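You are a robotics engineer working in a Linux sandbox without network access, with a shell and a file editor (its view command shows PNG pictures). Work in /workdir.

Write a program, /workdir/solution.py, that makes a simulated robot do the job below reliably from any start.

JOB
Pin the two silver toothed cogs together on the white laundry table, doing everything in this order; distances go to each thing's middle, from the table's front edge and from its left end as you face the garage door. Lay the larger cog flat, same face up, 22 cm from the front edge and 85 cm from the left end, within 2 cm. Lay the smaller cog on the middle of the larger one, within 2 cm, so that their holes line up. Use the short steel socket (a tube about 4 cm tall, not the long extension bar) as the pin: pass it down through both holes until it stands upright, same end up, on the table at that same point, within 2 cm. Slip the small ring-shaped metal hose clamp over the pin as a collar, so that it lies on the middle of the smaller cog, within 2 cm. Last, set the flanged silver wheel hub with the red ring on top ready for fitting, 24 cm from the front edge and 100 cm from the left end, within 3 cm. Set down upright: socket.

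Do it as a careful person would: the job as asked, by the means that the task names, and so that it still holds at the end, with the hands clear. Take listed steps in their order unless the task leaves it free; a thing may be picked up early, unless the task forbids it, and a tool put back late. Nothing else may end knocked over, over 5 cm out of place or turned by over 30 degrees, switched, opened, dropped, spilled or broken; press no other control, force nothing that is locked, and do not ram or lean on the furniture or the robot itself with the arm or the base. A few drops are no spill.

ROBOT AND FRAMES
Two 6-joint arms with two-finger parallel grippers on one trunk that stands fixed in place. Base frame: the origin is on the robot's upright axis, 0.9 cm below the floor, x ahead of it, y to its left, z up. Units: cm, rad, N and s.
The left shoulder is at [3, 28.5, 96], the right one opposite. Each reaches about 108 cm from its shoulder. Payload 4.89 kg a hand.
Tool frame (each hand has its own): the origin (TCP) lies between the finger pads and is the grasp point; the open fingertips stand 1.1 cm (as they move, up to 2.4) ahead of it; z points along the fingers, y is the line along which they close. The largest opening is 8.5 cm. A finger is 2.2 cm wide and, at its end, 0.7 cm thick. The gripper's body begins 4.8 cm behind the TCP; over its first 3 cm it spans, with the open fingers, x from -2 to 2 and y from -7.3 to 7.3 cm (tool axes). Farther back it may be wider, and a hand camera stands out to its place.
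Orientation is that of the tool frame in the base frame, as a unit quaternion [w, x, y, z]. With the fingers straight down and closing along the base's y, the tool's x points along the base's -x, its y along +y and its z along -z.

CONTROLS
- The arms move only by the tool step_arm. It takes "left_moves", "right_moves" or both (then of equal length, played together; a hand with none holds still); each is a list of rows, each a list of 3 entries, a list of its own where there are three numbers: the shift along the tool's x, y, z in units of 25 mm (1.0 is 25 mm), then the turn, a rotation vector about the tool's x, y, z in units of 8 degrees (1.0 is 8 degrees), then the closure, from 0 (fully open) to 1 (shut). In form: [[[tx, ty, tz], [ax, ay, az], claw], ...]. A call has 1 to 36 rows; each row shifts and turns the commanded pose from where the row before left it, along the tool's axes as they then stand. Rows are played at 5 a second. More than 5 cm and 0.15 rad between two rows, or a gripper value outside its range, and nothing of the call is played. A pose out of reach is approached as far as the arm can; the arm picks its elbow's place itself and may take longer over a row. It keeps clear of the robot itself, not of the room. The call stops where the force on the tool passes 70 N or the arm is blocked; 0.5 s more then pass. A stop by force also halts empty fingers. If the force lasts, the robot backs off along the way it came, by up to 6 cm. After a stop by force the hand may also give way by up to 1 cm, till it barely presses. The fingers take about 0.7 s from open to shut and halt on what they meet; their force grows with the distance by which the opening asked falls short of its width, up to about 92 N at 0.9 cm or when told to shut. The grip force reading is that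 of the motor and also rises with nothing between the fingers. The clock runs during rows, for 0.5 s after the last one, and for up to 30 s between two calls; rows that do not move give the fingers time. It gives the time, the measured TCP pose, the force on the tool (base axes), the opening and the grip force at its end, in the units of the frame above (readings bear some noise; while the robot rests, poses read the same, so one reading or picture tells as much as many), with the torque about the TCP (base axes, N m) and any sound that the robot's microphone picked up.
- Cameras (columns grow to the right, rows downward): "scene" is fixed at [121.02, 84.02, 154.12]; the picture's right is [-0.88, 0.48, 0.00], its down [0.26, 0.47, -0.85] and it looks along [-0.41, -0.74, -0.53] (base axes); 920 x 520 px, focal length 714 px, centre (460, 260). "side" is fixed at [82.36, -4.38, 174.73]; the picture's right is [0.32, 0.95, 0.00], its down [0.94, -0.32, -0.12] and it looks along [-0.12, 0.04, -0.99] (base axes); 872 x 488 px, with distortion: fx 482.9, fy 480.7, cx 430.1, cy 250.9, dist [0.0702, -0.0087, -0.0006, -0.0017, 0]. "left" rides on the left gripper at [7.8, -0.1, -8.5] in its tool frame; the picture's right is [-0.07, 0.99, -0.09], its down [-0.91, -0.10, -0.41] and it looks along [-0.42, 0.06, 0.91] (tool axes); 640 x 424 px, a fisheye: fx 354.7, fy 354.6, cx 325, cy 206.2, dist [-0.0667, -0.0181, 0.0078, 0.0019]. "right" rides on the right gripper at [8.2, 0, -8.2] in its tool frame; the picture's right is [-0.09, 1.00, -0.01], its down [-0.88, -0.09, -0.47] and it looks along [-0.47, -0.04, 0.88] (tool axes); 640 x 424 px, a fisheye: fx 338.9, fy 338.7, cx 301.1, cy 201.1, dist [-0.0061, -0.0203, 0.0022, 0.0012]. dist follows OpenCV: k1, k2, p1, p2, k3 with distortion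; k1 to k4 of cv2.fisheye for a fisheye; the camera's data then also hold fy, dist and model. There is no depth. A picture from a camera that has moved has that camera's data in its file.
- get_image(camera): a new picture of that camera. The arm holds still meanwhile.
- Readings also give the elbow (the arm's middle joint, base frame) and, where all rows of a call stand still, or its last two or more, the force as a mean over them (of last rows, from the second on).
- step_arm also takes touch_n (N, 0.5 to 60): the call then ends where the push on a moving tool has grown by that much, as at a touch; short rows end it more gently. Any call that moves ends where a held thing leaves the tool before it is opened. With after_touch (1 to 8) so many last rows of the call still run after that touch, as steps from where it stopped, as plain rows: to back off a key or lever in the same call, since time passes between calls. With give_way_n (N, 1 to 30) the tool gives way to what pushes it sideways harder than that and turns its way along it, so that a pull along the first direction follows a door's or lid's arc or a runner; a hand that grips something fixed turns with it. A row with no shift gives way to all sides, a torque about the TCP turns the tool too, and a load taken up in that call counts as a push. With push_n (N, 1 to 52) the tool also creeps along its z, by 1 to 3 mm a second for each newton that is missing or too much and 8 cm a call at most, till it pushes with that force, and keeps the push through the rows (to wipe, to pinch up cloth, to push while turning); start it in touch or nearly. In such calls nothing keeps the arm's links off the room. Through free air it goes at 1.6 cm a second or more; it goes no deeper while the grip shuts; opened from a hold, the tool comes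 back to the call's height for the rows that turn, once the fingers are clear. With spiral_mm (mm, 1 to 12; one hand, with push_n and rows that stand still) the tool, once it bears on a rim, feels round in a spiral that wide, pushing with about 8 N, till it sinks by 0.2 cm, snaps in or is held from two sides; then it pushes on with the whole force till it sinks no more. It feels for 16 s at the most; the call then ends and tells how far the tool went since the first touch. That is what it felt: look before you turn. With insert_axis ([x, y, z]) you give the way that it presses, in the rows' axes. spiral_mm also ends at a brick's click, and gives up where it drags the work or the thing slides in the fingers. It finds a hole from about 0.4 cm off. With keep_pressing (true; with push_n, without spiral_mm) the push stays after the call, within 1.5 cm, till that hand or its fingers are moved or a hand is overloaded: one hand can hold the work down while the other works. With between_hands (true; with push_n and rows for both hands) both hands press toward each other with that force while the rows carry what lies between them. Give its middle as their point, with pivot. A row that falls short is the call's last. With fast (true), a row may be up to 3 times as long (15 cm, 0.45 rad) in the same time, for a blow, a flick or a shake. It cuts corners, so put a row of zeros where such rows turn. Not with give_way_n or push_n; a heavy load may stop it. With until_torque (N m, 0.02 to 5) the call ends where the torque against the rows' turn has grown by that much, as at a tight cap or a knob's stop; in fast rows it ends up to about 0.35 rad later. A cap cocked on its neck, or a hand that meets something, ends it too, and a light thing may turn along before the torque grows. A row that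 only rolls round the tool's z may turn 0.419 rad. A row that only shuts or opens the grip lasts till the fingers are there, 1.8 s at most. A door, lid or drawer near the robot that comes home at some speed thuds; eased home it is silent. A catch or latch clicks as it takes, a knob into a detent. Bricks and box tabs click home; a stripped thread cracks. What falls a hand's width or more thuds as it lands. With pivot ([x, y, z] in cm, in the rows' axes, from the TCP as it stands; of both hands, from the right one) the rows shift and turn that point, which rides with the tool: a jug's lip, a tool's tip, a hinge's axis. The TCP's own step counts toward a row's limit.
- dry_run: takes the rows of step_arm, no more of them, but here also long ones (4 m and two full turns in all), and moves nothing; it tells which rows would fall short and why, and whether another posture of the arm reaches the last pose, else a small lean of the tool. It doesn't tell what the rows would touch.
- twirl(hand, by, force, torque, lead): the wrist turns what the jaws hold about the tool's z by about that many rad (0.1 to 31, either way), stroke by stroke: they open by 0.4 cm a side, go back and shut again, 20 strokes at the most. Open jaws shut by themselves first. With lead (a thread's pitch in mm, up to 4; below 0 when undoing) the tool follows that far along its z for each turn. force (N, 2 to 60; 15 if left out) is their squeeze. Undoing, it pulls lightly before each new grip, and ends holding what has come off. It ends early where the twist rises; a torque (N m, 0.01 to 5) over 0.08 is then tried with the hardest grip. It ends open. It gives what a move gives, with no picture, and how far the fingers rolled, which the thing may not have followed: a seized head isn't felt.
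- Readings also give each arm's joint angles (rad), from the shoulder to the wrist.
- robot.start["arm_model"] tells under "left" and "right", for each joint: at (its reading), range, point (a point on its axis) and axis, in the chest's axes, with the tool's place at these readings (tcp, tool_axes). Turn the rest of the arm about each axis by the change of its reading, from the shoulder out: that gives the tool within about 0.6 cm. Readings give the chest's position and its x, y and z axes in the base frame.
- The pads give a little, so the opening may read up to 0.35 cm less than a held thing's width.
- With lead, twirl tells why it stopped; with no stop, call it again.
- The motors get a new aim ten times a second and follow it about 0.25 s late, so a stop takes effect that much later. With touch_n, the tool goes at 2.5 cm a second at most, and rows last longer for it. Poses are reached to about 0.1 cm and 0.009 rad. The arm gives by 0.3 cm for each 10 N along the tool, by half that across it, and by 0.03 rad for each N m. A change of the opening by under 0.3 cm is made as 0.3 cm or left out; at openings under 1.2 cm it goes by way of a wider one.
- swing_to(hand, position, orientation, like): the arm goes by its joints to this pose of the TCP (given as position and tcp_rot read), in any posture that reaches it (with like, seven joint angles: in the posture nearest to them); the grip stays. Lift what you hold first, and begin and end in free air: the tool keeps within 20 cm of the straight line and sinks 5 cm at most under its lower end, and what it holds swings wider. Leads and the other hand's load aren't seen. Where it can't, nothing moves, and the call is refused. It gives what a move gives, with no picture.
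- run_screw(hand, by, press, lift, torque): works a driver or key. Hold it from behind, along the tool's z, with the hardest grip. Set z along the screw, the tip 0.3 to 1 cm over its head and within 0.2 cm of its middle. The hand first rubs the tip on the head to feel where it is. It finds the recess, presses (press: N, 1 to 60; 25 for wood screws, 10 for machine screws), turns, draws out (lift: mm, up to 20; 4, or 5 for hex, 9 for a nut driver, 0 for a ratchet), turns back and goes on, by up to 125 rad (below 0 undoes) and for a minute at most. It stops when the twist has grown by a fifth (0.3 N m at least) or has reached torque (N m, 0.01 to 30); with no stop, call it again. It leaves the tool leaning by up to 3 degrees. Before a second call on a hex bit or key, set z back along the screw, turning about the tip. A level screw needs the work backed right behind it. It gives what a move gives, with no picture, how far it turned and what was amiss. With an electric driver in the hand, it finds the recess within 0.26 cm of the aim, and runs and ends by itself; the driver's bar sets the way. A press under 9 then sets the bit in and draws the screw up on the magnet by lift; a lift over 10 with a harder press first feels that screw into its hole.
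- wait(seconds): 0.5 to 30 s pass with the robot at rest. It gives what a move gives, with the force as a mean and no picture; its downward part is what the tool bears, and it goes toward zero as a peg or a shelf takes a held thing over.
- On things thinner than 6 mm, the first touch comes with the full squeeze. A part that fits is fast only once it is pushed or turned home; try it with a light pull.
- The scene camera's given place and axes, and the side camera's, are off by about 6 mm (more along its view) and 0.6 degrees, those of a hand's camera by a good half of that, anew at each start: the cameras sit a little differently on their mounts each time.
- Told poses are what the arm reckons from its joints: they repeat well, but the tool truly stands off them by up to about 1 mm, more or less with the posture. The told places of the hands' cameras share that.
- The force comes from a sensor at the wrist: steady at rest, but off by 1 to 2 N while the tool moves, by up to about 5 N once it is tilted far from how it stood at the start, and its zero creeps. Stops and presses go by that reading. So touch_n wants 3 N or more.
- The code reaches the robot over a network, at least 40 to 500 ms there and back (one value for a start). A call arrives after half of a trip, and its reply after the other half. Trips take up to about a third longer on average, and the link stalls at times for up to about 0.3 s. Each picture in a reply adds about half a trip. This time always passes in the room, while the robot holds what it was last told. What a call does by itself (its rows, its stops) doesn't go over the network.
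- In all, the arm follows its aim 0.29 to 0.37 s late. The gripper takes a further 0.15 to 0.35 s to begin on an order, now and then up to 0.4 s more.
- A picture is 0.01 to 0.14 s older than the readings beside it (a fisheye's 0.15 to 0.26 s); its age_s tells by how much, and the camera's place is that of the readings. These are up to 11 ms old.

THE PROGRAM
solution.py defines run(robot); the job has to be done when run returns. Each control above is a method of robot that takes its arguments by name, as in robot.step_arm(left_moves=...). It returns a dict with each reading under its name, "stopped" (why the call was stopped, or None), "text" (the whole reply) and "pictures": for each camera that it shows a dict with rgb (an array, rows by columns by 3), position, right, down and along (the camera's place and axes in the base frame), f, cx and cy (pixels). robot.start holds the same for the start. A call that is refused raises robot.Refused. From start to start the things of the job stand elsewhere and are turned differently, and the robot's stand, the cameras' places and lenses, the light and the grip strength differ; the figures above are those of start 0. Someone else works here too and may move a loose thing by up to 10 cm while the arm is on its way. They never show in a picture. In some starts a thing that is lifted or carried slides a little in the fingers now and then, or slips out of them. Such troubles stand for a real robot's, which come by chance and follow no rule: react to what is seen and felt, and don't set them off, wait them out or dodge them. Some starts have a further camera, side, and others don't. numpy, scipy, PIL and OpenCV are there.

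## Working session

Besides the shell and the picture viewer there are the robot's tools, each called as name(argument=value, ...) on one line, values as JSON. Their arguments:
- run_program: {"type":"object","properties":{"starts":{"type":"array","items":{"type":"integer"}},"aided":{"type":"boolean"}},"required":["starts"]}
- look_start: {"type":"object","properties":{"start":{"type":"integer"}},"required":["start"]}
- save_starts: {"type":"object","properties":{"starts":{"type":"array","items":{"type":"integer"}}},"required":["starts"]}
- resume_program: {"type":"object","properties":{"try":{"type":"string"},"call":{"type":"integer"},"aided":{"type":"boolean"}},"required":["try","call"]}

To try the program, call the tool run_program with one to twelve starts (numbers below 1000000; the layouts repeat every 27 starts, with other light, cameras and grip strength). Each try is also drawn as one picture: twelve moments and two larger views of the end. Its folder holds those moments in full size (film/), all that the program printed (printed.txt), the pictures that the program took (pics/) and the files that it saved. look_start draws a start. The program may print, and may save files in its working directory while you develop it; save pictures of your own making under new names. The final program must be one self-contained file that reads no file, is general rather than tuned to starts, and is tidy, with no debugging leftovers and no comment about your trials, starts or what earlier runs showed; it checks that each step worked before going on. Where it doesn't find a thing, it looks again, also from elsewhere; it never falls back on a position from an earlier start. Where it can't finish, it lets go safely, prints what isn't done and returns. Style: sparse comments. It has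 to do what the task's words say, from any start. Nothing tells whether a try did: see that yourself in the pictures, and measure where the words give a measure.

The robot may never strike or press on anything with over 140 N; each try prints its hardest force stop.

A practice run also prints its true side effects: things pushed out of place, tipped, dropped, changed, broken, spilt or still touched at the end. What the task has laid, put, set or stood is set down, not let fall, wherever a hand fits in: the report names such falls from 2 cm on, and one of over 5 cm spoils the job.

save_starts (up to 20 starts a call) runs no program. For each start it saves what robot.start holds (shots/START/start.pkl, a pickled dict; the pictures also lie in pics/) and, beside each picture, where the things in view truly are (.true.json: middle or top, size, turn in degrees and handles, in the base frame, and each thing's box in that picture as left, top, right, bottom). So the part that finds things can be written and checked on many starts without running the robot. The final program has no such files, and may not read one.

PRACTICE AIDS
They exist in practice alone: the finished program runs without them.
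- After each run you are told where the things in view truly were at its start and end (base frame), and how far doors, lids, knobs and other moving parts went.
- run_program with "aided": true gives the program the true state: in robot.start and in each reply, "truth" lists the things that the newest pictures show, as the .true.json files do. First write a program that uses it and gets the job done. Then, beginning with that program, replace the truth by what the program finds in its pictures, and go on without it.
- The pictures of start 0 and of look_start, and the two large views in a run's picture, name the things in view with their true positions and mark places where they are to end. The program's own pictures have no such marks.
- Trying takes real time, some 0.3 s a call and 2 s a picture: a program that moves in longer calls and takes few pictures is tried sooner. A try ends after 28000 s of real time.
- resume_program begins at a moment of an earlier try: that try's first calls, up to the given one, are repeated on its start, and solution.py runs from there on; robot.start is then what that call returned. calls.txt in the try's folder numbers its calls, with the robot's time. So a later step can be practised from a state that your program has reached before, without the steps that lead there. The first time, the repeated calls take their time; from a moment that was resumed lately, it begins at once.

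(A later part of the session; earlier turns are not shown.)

```bash
cd /workdir; df -h . | tail -1; cat > solution.py <<'E'
import pickle
import cv2
import numpy as np
from scipy.spatial.transform import Rotation

UP = np.array([0.0, 0.0, 1.0])
DEG = np.pi / 180
OPEN = 8.53
def rot(v): return cv2.Rodrigues(np.asarray(v, float))[0]
def rotvec(R): return Rotation.from_matrix(R).as_rotvec()
def attitude(heading, tilt): return rot([0, 0, heading]) @ rot([0, -tilt, 0]) @ np.diag([1.0, -1, -1])
def level(a): return np.array([np.cos(a), np.sin(a), 0.0])
def tip_ahead(w): return np.interp(w, [0, 1.7, 4.2, 6.4, OPEN], [2.38, 2.38, 2.18, 1.75, 1.07])
LOG=[]
class Arm:
    def __init__(self, robot, side):
        self.robot, self.side = robot, side
        self.sign = 1 if side == 'right' else -1
        m = robot.start['arm_model'][side]
        chest = np.array(robot.start['chest position'])
        self.points = np.array(m['point']) + chest
        self.axes, self.at, self.range = np.array(m['axis']), np.array(m['at']), np.array(m['range'])
        self.tcp, self.tool = np.array(m['tcp']) + chest, np.array(m['tool_axes']).T
        self.claw = 0.0
        self.read(robot.start)
        self.aim_p, self.aim_R = self.p, self.R
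    def read(self, reply):
        self.reply = reply
        self.p = np.array(reply[self.side + '_position'])
        self.R = Rotation.from_quat(np.roll(reply[self.side + '_tcp_rot'], -1)).as_matrix()
        self.width = reply[self.side + '_grip_width']
        self.force = np.array(reply[self.side + '_force'])
    def bearing(self, p):
        v = p - self.points[0]
        return np.arctan2(v[1], v[0])
    def twist(self, p, heading):
        return (self.sign * (heading - self.bearing(p)) + 10 * DEG) % (2 * np.pi) - 10 * DEG
    def heading(self, p, twist):
        return self.bearing(p) + self.sign * twist
    def forward(self, q):
        R, t, axes, points = np.eye(3), np.zeros(3), [], []
        for axis, point, turn in zip(self.axes, self.points, q - self.at):
            axes.append(R @ axis); points.append(R @ point + t)
            step = rot(axis * turn)
            t, R = t + R @ (point - step @ point), R @ step
        p, axes = R @ self.tcp + t, np.array(axes)
        return p, R @ self.tool, np.vstack([np.cross(axes, p - np.array(points)).T, 30 * axes.T])
    def reaches(self, p, heading, tilt, bend=0.3):
        R = attitude(heading, tilt)
        q = np.array([self.sign * self.bearing(p) - 0.17, 0.7, 0, 1.2, 1.9, 1.57, self.sign * (2.97 - self.twist(p, heading))])
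        for _ in range(25):
            now, axes, J = self.forward(q)
            miss = np.r_[p - now, 30 * rotvec(R @ axes.T)]
            if np.linalg.norm(miss) < 0.05:
                return bend < q[3] < 2.4 and abs(q[6]) < 2.93 and 0.4 < q[5] < 2.7
            step = J.T @ np.linalg.solve(J @ J.T + 0.5 * np.eye(6), miss)
            q += step * min(1, 0.4 / np.abs(step).max())
            q[3] = max(q[3], 0.1)
        return False
    def play(self, rows, **options):
        self.read(self.robot.step_arm(**{self.side + '_moves': rows}, **options))
        return self.reply['stopped']
    def move(self, *stops, pace=4.0, **options):
        p, R = self.aim_p, self.aim_R
        heading = np.arctan2(R[0, 1], -R[1, 1])
        tilt = np.arctan2(R[2, 0], -R[2, 2])
        path = [(p, R)]
        for to, new_heading, new_tilt in stops:
            twist, new_twist = self.twist(p, heading), self.twist(to, new_heading)
            turn = self.heading(to, new_twist) - self.heading(p, twist)
            n = int(max(np.linalg.norm(to - p) / pace, np.hypot(turn, new_tilt - tilt) / 0.12)) + 1
            for s in np.arange(1, n + 1) / n:
                at = p + s * (to - p)
                path.append((at, attitude(self.heading(at, twist + s * (new_twist - twist)), tilt + s * (new_tilt - tilt))))
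            p, heading, tilt = to, new_heading, new_tilt
        for k in range(0, len(path) - 1, 36):
            part = path[k:k + 37]
            rows = [[(A.T @ (b - a) / 2.5).tolist(), (rotvec(A.T @ B) / (8 * DEG)).tolist(), self.claw]
                    for (a, A), (b, B) in zip(part, part[1:])]
            stopped = self.play(rows, **options)
            if stopped:
                print('   stopped',stopped,self.p,self.force)
                self.aim_p, self.aim_R = self.p, self.R
                return stopped
            self.aim_p, self.aim_R = part[-1]
            if np.linalg.norm(self.p-self.aim_p)>.3: print('   SHORT',self.p-self.aim_p,self.reply['text'][-300:])
            self.aim_p = self.aim_p + 0.3 * (self.p - self.aim_p)
            self.aim_R = rot(0.3 * rotvec(self.R @ self.aim_R.T)) @ self.aim_R
    def grip(self, width):
        self.claw = float(np.clip(1 - width / OPEN, 0, 1))
        return self.play([[[0, 0, 0], [0, 0, 0], self.claw]])
    def look(self, tag):
        r = self.robot.get_image(camera=self.side)
        c = dict(r['pictures'][self.side]); c['rgb'] = cv2.imencode('.png', c['rgb'])[1]
        LOG.append(dict(tag=tag, side=self.side, pic=c, truth=r.get('truth'), p=self.p, R=self.R, width=self.width))
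        for t in r['truth']: T[t['name']] = t
    def view_pose(self, spot, dist, heading, tilt, off=(0,0)):
        R = attitude(heading, tilt)
        d = np.array([-0.43+off[0], off[1], 0.9]); d/=np.linalg.norm(d)
        return spot - R @ (np.array([8.1, 0, -8.3]) + dist * d), heading, tilt
T={}
def run(robot):
    try: job(robot)
    finally: pickle.dump(LOG, open('log.pkl', 'wb'))
def job(robot):
    for t in robot.start['truth']: T[t['name']] = t
    for n,c in robot.start['pictures'].items():
        c=dict(c); c['rgb'] = cv2.imencode('.png', c['rgb'])[1]
        LOG.append(dict(tag='start',side=n,pic=c,truth=robot.start['truth']))
    left, right = Arm(robot, 'left'), Arm(robot, 'right')
    tb = T['laundry table']; a = (tb['yaw'] + 90) * DEG; n = level(a); l = level(a + np.pi / 2); c = np.array(tb['top']); z = c[2]
    corner = c - 37 * n + 85 * l
    goal, hubgoal = corner + 22 * n - 85 * l, corner + 24 * n - 100 * l
    arm = min((left, right), key=lambda k: np.linalg.norm(goal - k.points[0]))
    for spot, tw, tl in ((corner + 12 * n - 22 * l, 170, 0), (corner + 25 * n - 8 * l, 170, -15)):
        for back in range(0,60,4):
            s = spot - back*level(left.bearing(spot))
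            pose = left.view_pose(s, 52, left.heading(s, tw * DEG), tl * DEG)
            if left.reaches(*pose): break
        print('corner look',back,pose)
        left.move(pose); left.look('corner')
    idle = left if arm is right else right
    park = idle.points[0] + 50 * level(-idle.sign * 25 * DEG) + UP * 22
    idle.move((park, idle.heading(park, 170 * DEG), 0))
    for spot, tw, tl in ((corner + 22 * n - 70 * l, 170, -5), (corner + 22 * n - 95 * l, 170, -5)):
        for back in range(0,60,4):
            s = spot - back*level(arm.bearing(spot))
            pose = arm.view_pose(s, 48, arm.heading(s, tw * DEG), tl * DEG)
            if arm.reaches(*pose): break
        print('over look',back,pose)
        arm.move(pose); arm.look('over')
    def foot(name): return np.array([*T[name]['centre'][:2], T[name]['foot_top_z'][0]])
    for tw, tl, dist, off in ((200, -15, 21, (0,0)), (170, 20, 28, (0,0)), (130, 0, 30, (-.2,.4)), (90, 0, 20, (0,-.3)), (50, 30, 22, (-.2,.2)), (15, 0, 20, (0,0)), (15, 40, 22, (0,0)),(15,25,38,(0,0))):
        s = foot('large greasy cog')
        pose = arm.view_pose(s, dist, arm.heading(s, tw * DEG), tl * DEG, off)
        ok=arm.reaches(*pose); print('cal',tw,tl,ok,pose[0][2]-z)
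        if ok:
            arm.move(pose); arm.look('cal')
    for name, width, opening, height, dest, carry in (('large greasy cog', 7.9, OPEN, 0.15, lambda: goal, 2), ('small greasy cog', 6.3, 7.4, 0.2, lambda: foot('large greasy cog') + .9 * UP, 2.2),
            ('ten mm socket', 1.7, 3.5, 2.0, lambda: foot('small greasy cog') - .9 * UP, 2.8), ('hose clamp', 3.1, 4.8, 0.25, lambda: foot('ten mm socket') + 1.8 * UP, 4.5), ('wheel hub', 4.6, 7, 1.8, lambda: hubgoal, 2)):
        s = foot(name)
        arm.grip(OPEN)
        for tl in range(25,60,5):
            pose = arm.view_pose(s, 21, arm.heading(s, 15 * DEG), tl * DEG)
            if arm.reaches(*pose): break
        arm.move(pose); arm.look('top ' + name)
        s = foot(name); to = dest()
        heading = arm.heading(s, 15 * DEG)
        if name == 'hose clamp':
            heading = min(((T[name]['yaw'] + k) * DEG for k in (0, 180)), key=lambda h: (arm.twist(s, h) - 15 * DEG) % (2 * np.pi))
            s = s - .45 * level(T[name]['yaw'] * DEG)
        h2 = arm.heading(to, 15 * DEG)
        for tl in range(0, 60, 5):
            tilt = tl * DEG
            def tcp(q, h): return q + UP * (height + 1.1 * np.sin(tilt)) - attitude(h, tilt)[:, 2] * tip_ahead(width) + level(h)*np.tan(tilt)*(2 if name=='wheel hub' else .3)
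            if all(arm.reaches(tcp(q, h) + 6 * UP, h, tilt) for q, h in ((s, heading), (to, h2))): break
        g, d = tcp(s, heading), tcp(to, h2)
        print(name, 'tilt', tl)
        arm.move((g + 6 * UP, heading, tilt)); arm.grip(opening); arm.look('hover ' + name)
        if name!='wheel hub': arm.move((g + 2.5 * UP, heading, tilt)); arm.look('near ' + name)
        arm.move((g, heading, tilt), pace=0.5, touch_n=6)
        arm.grip(width - 0.7); print('  width', arm.width, arm.reply[arm.side + '_finger_force'], arm.force)
        arm.look('gripped ' + name)
        arm.move((g + carry * UP, heading, tilt), pace=1); arm.look('lifted ' + name); print('  lifted', T[name], s)
        over = d + (carry - to[2] + z) * UP
        arm.move((over - 7*level(h2), h2, tilt), pace=2); arm.look('beside ' + name)
        arm.move((over, h2, tilt), pace=2); arm.look('over ' + name); print('  over', T[name], to, arm.width)
        arm.move((d - 0.4 * UP, h2, tilt), pace=0.2, touch_n=4); print('  down', arm.p - d)
        if name == 'ten mm socket' and arm.p[2] - d[2] > .4:
            arm.look('stuck')
            arm.play([[[0,0,0],[0,0,0],arm.claw]]*20, push_n=6, spiral_mm=3, insert_axis=(arm.R.T @ -UP).tolist())
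            print('  spiral', arm.p - d, arm.reply['text'][-500:]); arm.aim_p, arm.aim_R = arm.p, arm.R
        arm.look('down ' + name)
        arm.grip(opening)
        arm.move((arm.aim_p + 6.5 * UP, h2, tilt), pace=2)
        arm.grip(OPEN)
        arm.move(arm.view_pose(to, 21, h2, 25 * DEG)); arm.look('placed ' + name)
        print('  placed', T[name], to)
E
```

```text
/dev/vda        252G  1.7G   80G   3% /
```

run_program(starts=[0,4,6], aided=true)

```text
start 0: the program ran to its end; ended at 165 s after 143 calls; force stops 0; side effects: none; picture: runs/005_start0/film.png
truly, at the start (base frame, cm): large greasy cog middle [74.7, -8.8, 77.3], turned -34.0 degrees; laundry table top [99.4, -7.5, 76.9], turned -87.0 degrees; small greasy cog middle [75.0, 6.8, 77.3], turned -65.0 degrees; ten mm socket middle [95.5, -0.3, 78.8], turned -26.0 degrees; hose clamp middle [83.5, 11.9, 77.5], turned -156.0 degrees; wheel hub middle [100.4, -11.8, 79.5], turned -88.0 degrees; face cloth middle [77.1, 31.4, 77.2], its own corners [[90.3, 15.5, 77.2], [93.0, 43.5, 77.2], [64.7, 46.7, 77.2], [62.1, 18.6, 77.2]], 100% lying open
truly, at the end (base frame, cm): large greasy cog middle [84.4, -8.3, 77.3], turned -37.0 degrees; laundry table top [99.4, -7.5, 76.9], turned -87.0 degrees; small greasy cog middle [84.3, -8.2, 78.2], turned -77.0 degrees; ten mm socket middle [84.3, -8.2, 78.8], turned -29.0 degrees; hose clamp middle [83.5, 11.9, 77.5], turned -156.0 degrees; wheel hub middle [88.1, -22.6, 79.5], turned -91.0 degrees; hub bearing middle [88.1, -22.6, 82.6], slid to 0.0 (shut 0.0, open 1.1); pet bowl middle [72.0, 61.9, 79.6], turned 105.0 degrees; socket extension middle [105.3, 13.6, 77.5], turned 93.0 degrees; face cloth middle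 [125.1, -41.3, 78.2], its own corners [[131.6, -47.3, 77.2], [131.6, -46.4, 77.7], [133.6, -46.1, 77.8], [131.7, -47.5, 79.0]], 28% lying open; dish towel middle [85.2, -68.5, 77.4], its own corners [[92.8, -48.3, 77.2], [92.4, -48.6, 77.8], [91.6, -88.4, 77.8], [92.0, -88.4, 77.2]], 55% lying open
truly, parts that move: hub bearing slides from 0 (shut) to 11 (open) mm: 0 at the start, 0 to 0 on the way, 0 at the end; clothespin jaw turns from 0 (shut) to 15 (open) degrees: -0 at the start, -0 to -0 on the way, -0 at the end; clothespin jaw turns from 0 (shut) to 15 (open) degrees: -0 at the start, -0 to -0 on the way, -0 at the end; clothespin jaw turns from 0 (shut) to 15 (open) degrees: -0 at the start, -0 to -0 on the way, -0 at the end
.0, 0.0001], [0.0, 1.0, -0.0001], [-0.0001, 0.0001, 1.0]]
wheel hub tilt 25
   SHORT [-1.94730452  1.16601733  0.88022573] width: 8.53
right_finger_force: 0.0
right_joint angles: [0.155, 1.15, 0.0, 0.618, 2.194, 1.431, 2.78]
right_elbow: [44.2, -35.29, 113.39]
right joints allow a turn about the tool's z of: [0.175, -5.76]
chest position: [0.01, 0.01, 96.0]
chest axes: [[1.0, 0.0, 0.0], [0.0, 1.0, 0.0], [0.0, 0.0, 1.0]]
   stopped stopped in row 11 (right hand): the force on the tool changed by as much as was asked; the commanded pose now lies on the row's line, as far along as the tool got [ 99.   -10.94  83.88] [-1.3 -0.9  0.7]
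  width 3.88 0.1 [-1.1 -2.3  1.8]
   SHORT [-0.12730452  0.23601733  1.46022573] ht_finger_force: 3.7
right_joint angles: [0.127, 1.253, 0.0, 0.497, 2.154, 1.372, 2.73]
right_elbow: [45.88, -36.2, 109.3]
right joints allow a turn about the tool's z of: [0.175, -5.76]
chest position: [-0.03, 0.02, 96.0]
chest axes: [[1.0, 0.0, 0.0005], [0.0, 1.0, -0.0001], [-0.0005, 0.0001, 1.0]]
  lifted {'name': 'wheel hub', 'centre': [100.9, -10.8, 79.5], 'size': [7.2, 7.2, 5.2], 'yaw': -86.0, 'tilt': 0, 'foot_top_z': [76.9, 82.1]} [100.4 -11.8  76.9]
   SHORT [ 0.30535933 -0.01858339  1.46022573] force: 2.3
right_joint angles: [-0.047, 0.695, 0.0, 1.607, 2.695, 1.337, 2.649]
right_elbow: [33.2, -42.61, 128.6]
right joints allow a turn about the tool's z of: [0.349, -5.585]
chest position: [-0.04, 0.03, 96.0]
chest axes: [[1.0, -0.0001, 0.0005], [0.0001, 1.0, -0.0002], [-0.0005, 0.0002, 1.0]]
   SHORT [-0.13199206 -0.271049    1.44022573] finger_force: 6.3
right_joint angles: [0.002, 0.817, 0.0, 1.365, 2.566, 1.363, 2.688]
right_elbow: [37.01, -41.21, 125.1]
right joints allow a turn about the tool's z of: [0.349, -5.76]
chest position: [-0.09, 0.01, 95.99]
chest axes: [[1.0, 0.0, 0.0011], [0.0, 1.0, -0.0001], [-0.0011, 0.0001, 1.0]]
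  over {'name': 'wheel hub', 'centre': [88.0, -22.6, 79.5], 'size': [7.2, 7.2, 5.2], 'yaw': -92.0, 'tilt': 0, 'foot_top_z': [76.9, 82.1]} [ 87.20285539 -23.15981045  76.9       ] 3.96
   stopped stopped in row 3 (right hand): the force on the tool changed by as much as was asked; the commanded pose now lies on the row's line, as far along as the tool got [ 87.2  -23.33  84.56] [-2.3 -2.   4.2]
  down [-0.04199206 -0.191049    3.49022573]
  placed {'name': 'wheel hub', 'centre': [88.1, -22.6, 79.5], 'size': [7.2, 7.2, 5.2], 'yaw': -91.0, 'tilt': 0, 'foot_top_z': [76.9, 82.1]} [ 87.20285539 -23.15981045  76.9       ]

start 4: the program ran to its end; ended at 192 s after 143 calls; force stops 0; side effects: none; picture: runs/005_start4/film.png
truly, at the start (base frame, cm): large greasy cog middle [65.3, -25.9, 75.7], turned -114.0 degrees; laundry table top [96.4, -18.3, 75.3], turned -90.0 degrees; small greasy cog middle [70.2, -6.5, 75.7], turned -97.0 degrees; ten mm socket middle [76.9, -6.2, 77.2], turned 179.0 degrees; hose clamp middle [76.1, -35.2, 75.9], turned 126.0 degrees; wheel hub middle [100.4, -22.1, 77.9], turned -172.0 degrees; face cloth middle [76.3, 21.8, 75.6], its own corners [[88.6, 5.2, 75.6], [92.8, 33.1, 75.6], [64.8, 37.8, 75.6], [60.6, 9.9, 75.6]], 100% lying open
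truly, at the end (base frame, cm): large greasy cog middle [81.4, -18.3, 75.7], turned -111.0 degrees; laundry table top [96.4, -18.3, 75.3], turned -90.0 degrees; small greasy cog middle [81.4, -18.3, 76.6], turned -109.0 degrees; ten mm socket middle [81.4, -18.2, 77.2], turned 171.0 degrees; hose clamp middle [81.8, -17.9, 77.7], turned 33.0 degrees; wheel hub middle [83.4, -33.4, 77.9], turned -178.0 degrees; hub bearing middle [83.4, -33.4, 81.0], slid to 0.0 (shut 0.0, open 1.1); socket extension middle [99.7, 0.0, 75.9], turned 90.0 degrees; face cloth middle [120.1, -53.4, 76.6], its own corners [[126.3, -59.8, 75.6], [126.3, -58.9, 76.1], [128.4, -58.7, 76.2], [126.3, -60.0, 77.4]], 28% lying open; dish towel middle [78.8, -78.4, 75.8], its own corners [[87.4, -58.7, 75.6], [87.1, -58.9, 76.2], [84.0, -98.6, 76.2], [84.4, -98.7, 75.6]], 55% lying open
truly, parts that move: hub bearing slides from 0 (shut) to 11 (open) mm: 0 at the start, 0 to 0 on the way, 0 at the end; clothespin jaw turns from 0 (shut) to 15 (open) degrees: -0 at the start, -0 to -0 on the way, -0 at the end; clothespin jaw turns from 0 (shut) to 15 (open) degrees: -0 at the start, -0 to -0 on the way, -0 at the end; clothespin jaw turns from 0 (shut) to 15 (open) degrees: -0 at the start, -0 to -0 on the way, -0 at the end; clothespin jaw turns from 0 (shut) to 15 (open) degrees: -0 at the start, -0 to -0 on the way, -0 at the end
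[81.4, -18.3, 76.6], 'size': [6.4, 6.4, 0.9], 'yaw': -109.0, 'tilt': 0, 'foot_top_z': [76.2, 77.1]} [ 81.4 -18.3  76.2]
ten mm socket tilt 0
  width 1.73 50.9 [-0.1  0.2  0.4]
  lifted {'name': 'ten mm socket', 'centre': [76.8, -6.2, 80.0], 'size': [1.8, 1.7, 3.8], 'yaw': 180.0, 'tilt': 0, 'foot_top_z': [78.1, 81.9]} [76.9 -6.2 75.3]
  over {'name': 'ten mm socket', 'centre': [81.4, -18.2, 80.0], 'size': [1.8, 1.7, 3.8], 'yaw': 171.0, 'tilt': 0, 'foot_top_z': [78.1, 81.9]} [ 81.4 -18.3  75.3] 1.73
   stopped stopped in row 16 (right hand): the force on the tool changed by as much as was asked; the commanded pose now lies on the row's line, as far along as the tool got [ 81.43 -18.29  79.66] [0.1 0.1 0.6]
  down [ 0.03  0.01 -0.02]
  placed {'name': 'ten mm socket', 'centre': [81.4, -18.2, 77.2], 'size': [1.8, 1.7, 3.8], 'yaw': 171.0, 'tilt': 0, 'foot_top_z': [75.3, 79.1]} [ 81.4 -18.3  75.3]
hose clamp tilt 0
  width 3.28 79.9 [0.2 0.2 1.3]
  lifted {'name': 'hose clamp', 'centre': [76.1, -35.2, 80.4], 'size': [4.1, 3.3, 1.2], 'yaw': 126.0, 'tilt': 0, 'foot_top_z': [79.8, 81.0]} [ 76.36450336 -35.56405765  75.3       ]
  over {'name': 'hose clamp', 'centre': [81.7, -18.0, 80.4], 'size': [4.1, 3.3, 1.2], 'yaw': 33.0, 'tilt': 0, 'foot_top_z': [79.8, 81.0]} [ 81.4 -18.2  77.1] 3.28
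   stopped stopped in row 16 (right hand): the force on the tool changed by as much as was asked; the commanded pose now lies on the row's line, as far along as the tool got [ 81.43 -18.19  79.61] [ 0.  -0.5  1. ]
  down [ 0.03   0.01  -0.008]
  placed {'name': 'hose clamp', 'centre': [81.8, -17.9, 77.7], 'size': [4.1, 3.3, 1.2], 'yaw': 33.0, 'tilt': 0, 'foot_top_z': [77.1, 78.3]} [ 81.4 -18.2  77.1]
wheel hub tilt 15
  width 5.11 81.8 [0.1 0.4 1.8]
  lifted {'name': 'wheel hub', 'centre': [100.4, -22.1, 79.9], 'size': [7.2, 7.2, 5.2], 'yaw': -172.0, 'tilt': 0, 'foot_top_z': [77.3, 82.5]} [100.4 -22.1  75.3]
  over {'name': 'wheel hub', 'centre': [83.4, -33.3, 79.8], 'size': [7.2, 7.2, 5.2], 'yaw': -178.0, 'tilt': 0, 'foot_top_z': [77.2, 82.4]} [ 83.4 -33.3  75.3] 5.11
   stopped stopped in row 12 (right hand): the force on the tool changed by as much as was asked; the commanded pose now lies on the row's line, as far along as the tool got [ 83.39 -33.41  79.41] [-0.1  0.  -1.6]
  down [-0.00246645 -0.10704549 -0.00490141]
  placed {'name': 'wheel hub', 'centre': [83.4, -33.4, 77.9], 'size': [7.2, 7.2, 5.2], 'yaw': -178.0, 'tilt': 0, 'foot_top_z': [75.3, 80.5]} [ 83.4 -33.3  75.3]

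start 6: the program ran to its end; ended at 182 s after 135 calls; force stops 0; side effects: none; picture: runs/005_start6/film.png
truly, at the start (base frame, cm): large greasy cog middle [74.2, 52.7, 77.0], turned 69.0 degrees; laundry table top [74.5, 62.9, 76.6], turned -41.0 degrees; small greasy cog middle [57.5, 60.8, 77.0], turned -47.0 degrees; ten mm socket middle [71.4, 76.2, 78.5], turned -61.0 degrees; hose clamp middle [40.5, 50.8, 77.2], turned -19.0 degrees; wheel hub middle [90.1, 66.6, 79.2], turned 61.0 degrees; face cloth middle [31.0, 74.0, 76.9], its own corners [[51.6, 72.4, 76.9], [33.2, 93.8, 76.9], [11.4, 75.7, 76.9], [29.7, 54.3, 76.9]], 100% lying open
truly, at the end (base frame, cm): large greasy cog middle [64.7, 51.5, 77.0], turned 64.0 degrees; laundry table top [74.5, 62.9, 76.6], turned -41.0 degrees; small greasy cog middle [64.7, 51.5, 77.9], turned -57.0 degrees; ten mm socket middle [64.9, 51.4, 78.5], turned -79.0 degrees; hose clamp middle [40.5, 50.8, 77.2], turned -19.0 degrees; wheel hub middle [77.2, 43.3, 79.2], turned 45.0 degrees; hub bearing middle [77.2, 43.3, 82.3], slid to 0.0 (shut 0.0, open 1.1); socket extension middle [67.8, 83.3, 77.2], turned 139.0 degrees; cereal box middle [103.4, 73.8, 85.6], turned -48.0 degrees
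truly, parts that move: hub bearing slides from 0 (shut) to 11 (open) mm: 0 at the start, 0 to 0 on the way, 0 at the end; clothespin jaw turns from 0 (shut) to 15 (open) degrees: -0 at the start, -0 to -0 on the way, -0 at the end; clothespin jaw turns from 0 (shut) to 15 (open) degrees: -0 at the start, -0 to -0 on the way, -0 at the end; clothespin jaw turns from 0 (shut) to 15 (open) degrees: -0 at the start, -0 to -0 on the way, -0 at the end; clothespin jaw turns from 0 (shut) to 15 (open) degrees: -0 at the start, -0 to -0 on the way, -0 at the end; clothespin jaw turns from 0 (shut) to 15 (open) degrees: -0 at the start, -0 to -0 on the way, -0 at the end
.021, 0.0, 1.497, 1.477, 1.573, -0.098]
right_elbow: [5.79, -40.89, 138.48]
left joints allow a turn about the tool's z of: [4.712, -1.222]
chest position: [-0.02, 0.0, 96.02]
chest axes: [[1.0, 0.0, 0.0], [0.0, 1.0, 0.0], [0.0, 0.0, 1.0]]
  lifted {'name': 'hose clamp', 'centre': [40.5, 50.8, 77.2], 'size': [4.1, 3.3, 1.2], 'yaw': -19.0, 'tilt': 0, 'foot_top_z': [76.6, 77.8]} [40.07451664 50.94650567 76.6       ]
   SHORT [ 4.6642017  -0.20167576 -2.23193861] er_force: 0.1
right_joint angles: [-0.705, -0.021, 0.0, 1.497, 1.478, 1.573, -0.098]
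right_elbow: [5.79, -40.89, 138.48]
left joints allow a turn about the tool's z of: [5.585, -0.524]
chest position: [-0.02, -0.01, 96.02]
chest axes: [[1.0, -0.0001, 0.0], [0.0001, 1.0, 0.0001], [0.0, -0.0001, 1.0]]
   SHORT [ 3.27172933 -0.17781216 -1.89193861] ight_finger_force: 0.0
right_joint angles: [-0.705, -0.021, 0.0, 1.497, 1.477, 1.573, -0.098]
right_elbow: [5.79, -40.89, 138.48]
left joints allow a turn about the tool's z of: [5.585, -0.349]
chest position: [-0.02, 0.0, 96.02]
chest axes: [[1.0, -0.0001, 0.0], [0.0001, 1.0, 0.0], [0.0, 0.0, 1.0]]
  over {'name': 'hose clamp', 'centre': [40.5, 50.8, 77.2], 'size': [4.1, 3.3, 1.2], 'yaw': -19.0, 'tilt': 0, 'foot_top_z': [76.6, 77.8]} [64.9 51.4 78.4] 2.39
   stopped stopped in row 8 (left hand): the force on the tool changed by as much as was asked; the commanded pose now lies on the row's line, as far along as the tool got [66.33 51.44 80.72] [ 0.8 -0.2  0.6]
  down [ 2.85172933 -0.10781216 -0.13193861]
  placed {'name': 'hose clamp', 'centre': [40.5, 50.8, 77.2], 'size': [4.1, 3.3, 1.2], 'yaw': -19.0, 'tilt': 0, 'foot_top_z': [76.6, 77.8]} [64.9 51.4 78.4]
wheel hub tilt 55
  width 5.08 64.1 [1.6 0.2 1.3]
  lifted {'name': 'wheel hub', 'centre': [90.1, 66.6, 81.2], 'size': [7.2, 7.2, 5.2], 'yaw': 60.0, 'tilt': 1, 'foot_top_z': [78.6, 83.9]} [90.1 66.6 76.6]
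  over {'name': 'wheel hub', 'centre': [77.2, 43.3, 81.2], 'size': [7.2, 7.2, 5.2], 'yaw': 45.0, 'tilt': 0, 'foot_top_z': [78.6, 83.9]} [77.29187633 43.24789002 76.6       ] 5.08
   stopped stopped in row 12 (left hand): the force on the tool changed by as much as was asked; the commanded pose now lies on the row's line, as far along as the tool got [78.37 43.02 80.47] [ 1.1 -1.2 -1.9]
  down [-0.02277365  0.04654309 -0.03662063]
  placed {'name': 'wheel hub', 'centre': [77.2, 43.3, 79.2], 'size': [7.2, 7.2, 5.2], 'yaw': 45.0, 'tilt': 0, 'foot_top_z': [76.6, 81.8]} [77.29187633 43.24789002 76.6       ]
```

```bash
cd /workdir; for s in 0 6; do grep -vE "^(chest|right_el|right_f|left_el|right_joint)" runs/005_start$s/printed.txt | cut -c1-150 | grep -v "'name'" | head -42; done
```

```text
corner look 0 (array([ 57.72837548,  49.08634959, 115.51979842]), np.float64(-2.7834339943881377), 0.0)
corner look 0 (array([ 62.56399001,  57.18857226, 110.49828709]), np.float64(-2.6341358049044343), -0.2617993877991494)
over look 0 (array([ 69.18456828,   0.82803659, 110.67981951]), np.float64(3.527218043469924), -0.08726646259971647)
over look 0 (array([ 69.45493242, -20.09768927, 110.67981951]), np.float64(3.2589638274625954), -0.08726646259971647)
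cal 200 -15 True 10.038861076626219
cal 170 20 True 17.29952230019775
cal 130 0 True 14.793799576967913
cal 90 0 True 8.981349380441486
cal 50 30 True 10.324137294467704
cal 15 0 True 9.746076317006981
cal 15 40 True 9.738093931330212
cal 15 25 True 27.052765756284956
large greasy cog tilt 0
  width 7.72 44.4 [-0.1  0.3  0.8]
   stopped stopped in row 12 (right hand): the force on the tool changed by as much as was asked; the commanded pose now lies on the row's line, as fa
  down [-0.01055698  0.02503934  0.03887324]
small greasy cog tilt 0
  width 6.36 54.4 [-0.1  0.2  0.4]
   stopped stopped in row 9 (right hand): the force on the tool changed by as much as was asked; the commanded pose now lies on the row's line, as far
  down [-0.03        0.01       -0.02954545]
ten mm socket tilt 20
  width 1.72 54.2 [-0.4 -1.   0. ]
   stopped stopped in row 16 (right hand): the force on the tool changed by as much as was asked; the commanded pose now lies on the row's line, as fa
  down [ 0.04277999 -0.02273451  0.0473094 ]
hose clamp tilt 55
   SHORT [-2.48691042 -2.08441777  0.78806139] each, approached as far as the arm can: row 11 (row 11: joint 3 at its end (1 is at the shoulder); shor
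right joints allow a turn about the tool's z of: [1.571, -4.363]
   SHORT [-2.50691042 -2.15441777  4.19806139]  reach, approached as far as the arm can: row 1 (row 1: joint 3 at its end (1 is at the shoulder); shor
right joints allow a turn about the tool's z of: [1.571, -4.363]
   SHORT [-2.57691042 -2.33441777  6.39806139]  out of reach, approached as far as the arm can: row 2 (row 2: joint 3 at its end (1 is at the shoulder
right joints allow a turn about the tool's z of: [1.745, -4.363]
  width 2.44 0.2 [ 0.1 -0.2 -0.6]
   SHORT [-2.72691042 -2.37441777  2.03806139]  out of reach, approached as far as the arm can: row 1 (row 1: joint 3 at its end (1 is at the shoulder
right joints allow a turn about the tool's z of: [1.745, -4.189]
   SHORT [-12.39892181  18.37956039  -0.55193861]  reach, approached as far as the arm can: row 15 (row 15: joint 6 at its end (1 is at the shoulder);
right joints allow a turn about the tool's z of: [0.0, -6.109]
   SHORT [-9.1389435  11.29678919  0.82806139] width: 2.4
right joints allow a turn about the tool's z of: [0.0, -5.934]
   SHORT [-6.5589435   7.19678919  1.03806139] width: 2.4
right joints allow a turn about the tool's z of: [0.0, -5.934]
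  down [-6.5589435   7.19678919  0.63806139]
   SHORT [-4.96126045  5.38775243  0.74664298] : 4.8
corner look 0 (array([ 11.54595315,  71.08129831, 115.21979842]), np.float64(-1.501304356342806), 0.0)
corner look 0 (array([ 11.69551889,  80.74839523, 110.19828709]), np.float64(-1.4368865306943892), -0.2617993877991494)
over look 0 (array([ 40.15508963,  53.08701551, 110.37981951]), np.float64(-2.5779034114225836), -0.08726646259971647)
over look 0 (array([ 56.98611877,  41.61391481, 110.37981951]), np.float64(-2.9215086117297466), -0.08726646259971647)
cal 200 -15 True 10.038861076626219
cal 170 20 True 17.29952230019775
cal 130 0 True 14.793799576967913
cal 90 0 True 8.981349380441486
cal 50 30 False 10.324137294467704
cal 15 0 False 9.746076317006981
cal 15 40 False 9.738093931330212
cal 15 25 False 27.052765756284956
large greasy cog tilt 55
  width 7.84 38.1 [ 1.2 -0.5  1. ]
   stopped stopped in row 13 (left hand): the force on the tool changed by as much as was asked; the commanded pose now lies on the row's line, as far
  down [0.07062707 0.00947963 0.05984439]
small greasy cog tilt 55
  width 6.29 43.7 [ 1.2 -0.3  2. ]
   stopped stopped in row 9 (left hand): the force on the tool changed by as much as was asked; the commanded pose now lies on the row's line, as far 
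  down [0.08583705 0.0466351  0.01396318]
ten mm socket tilt 55
  width 1.68 39.5 [1.6 0.7 1.3]
   stopped stopped in row 17 (left hand): the force on the tool changed by as much as was asked; the commanded pose now lies on the row's line, as far
  down [ 0.06328201 -0.05439148 -0.03617917]
   SHORT [14.51535051  0.57032832  1.61159401] ight_finger_force: 0.1
left joints allow a turn about the tool's z of: [5.236, -0.698]
hose clamp tilt 55
   SHORT [10.35700046  0.28812967  0.80806139]  8.53
left joints allow a turn about the tool's z of: [4.887, -1.047]
   SHORT [6.81700046 0.27812967 0.90806139] ht_finger_force: 0.0
left joints allow a turn about the tool's z of: [4.712, -1.222]
   SHORT [6.66700046 0.26812967 3.20806139]  8.53
left joints allow a turn about the tool's z of: [4.712, -1.222]
  width 2.39 0.0 [ 0.5 -1.  -0.2]
   SHORT [ 6.66700046  0.26812967 -1.29193861]  8.53
left joints allow a turn about the tool's z of: [4.712, -1.222]
   SHORT [ 4.6642017  -0.20167576 -2.23193861] er_force: 0.1
left joints allow a turn about the tool's z of: [5.585, -0.524]
   SHORT [ 3.27172933 -0.17781216 -1.89193861] ight_finger_force: 0.0
left joints allow a turn about the tool's z of: [5.585, -0.349]
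   stopped stopped in row 8 (left hand): the force on the tool changed by as much as was asked; the commanded pose now lies on the row's line, as far 
  down [ 2.85172933 -0.10781216 -0.13193861]
```

```bash
cd /workdir; python3 - <<'E'
s=open('solution.py').read()
s=s.replace("self.sign * (2.97 - self.twist(p, heading))","2.97 - self.twist(p, heading)")
s=s.replace("LOG=[]\n","LOG=[]\nimport builtins\ndef print(*a):\n    with open('dbg.txt','a') as f: builtins.print(*a,file=f)\n")
s=s.replace("print('   SHORT',self.p-self.aim_p,self.reply['text'][-300:])","print('   SHORT',self.p-self.aim_p); self.aim_p, self.aim_R = self.p, self.R")
s=s.replace("""            heading = min(((T[name]['yaw'] + k) * DEG for k in (0, 180)), key=lambda h: (arm.twist(s, h) - 15 * DEG) % (2 * np.pi))
            s = s - .45 * level(T[name]['yaw'] * DEG)
""","""            kk = min((0,90,180,270), key=lambda k: (arm.twist(s, (T[name]['yaw'] + k) * DEG) - 10 * DEG) % (2 * np.pi))
            heading=(T[name]['yaw'] + kk) * DEG
            if kk%180==0: s = s - .45 * level(T[name]['yaw'] * DEG)
            else:
                width=4.0; opening=5.6; to=to+.45*level(arm.heading(to, 15 * DEG)-kk*DEG)
""")
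s=s.replace("('wheel hub', 4.6, 7,","('wheel hub', 5.1, 7.5,")
open('solution.py','w').write(s)
E
```

```text
(no output)
```

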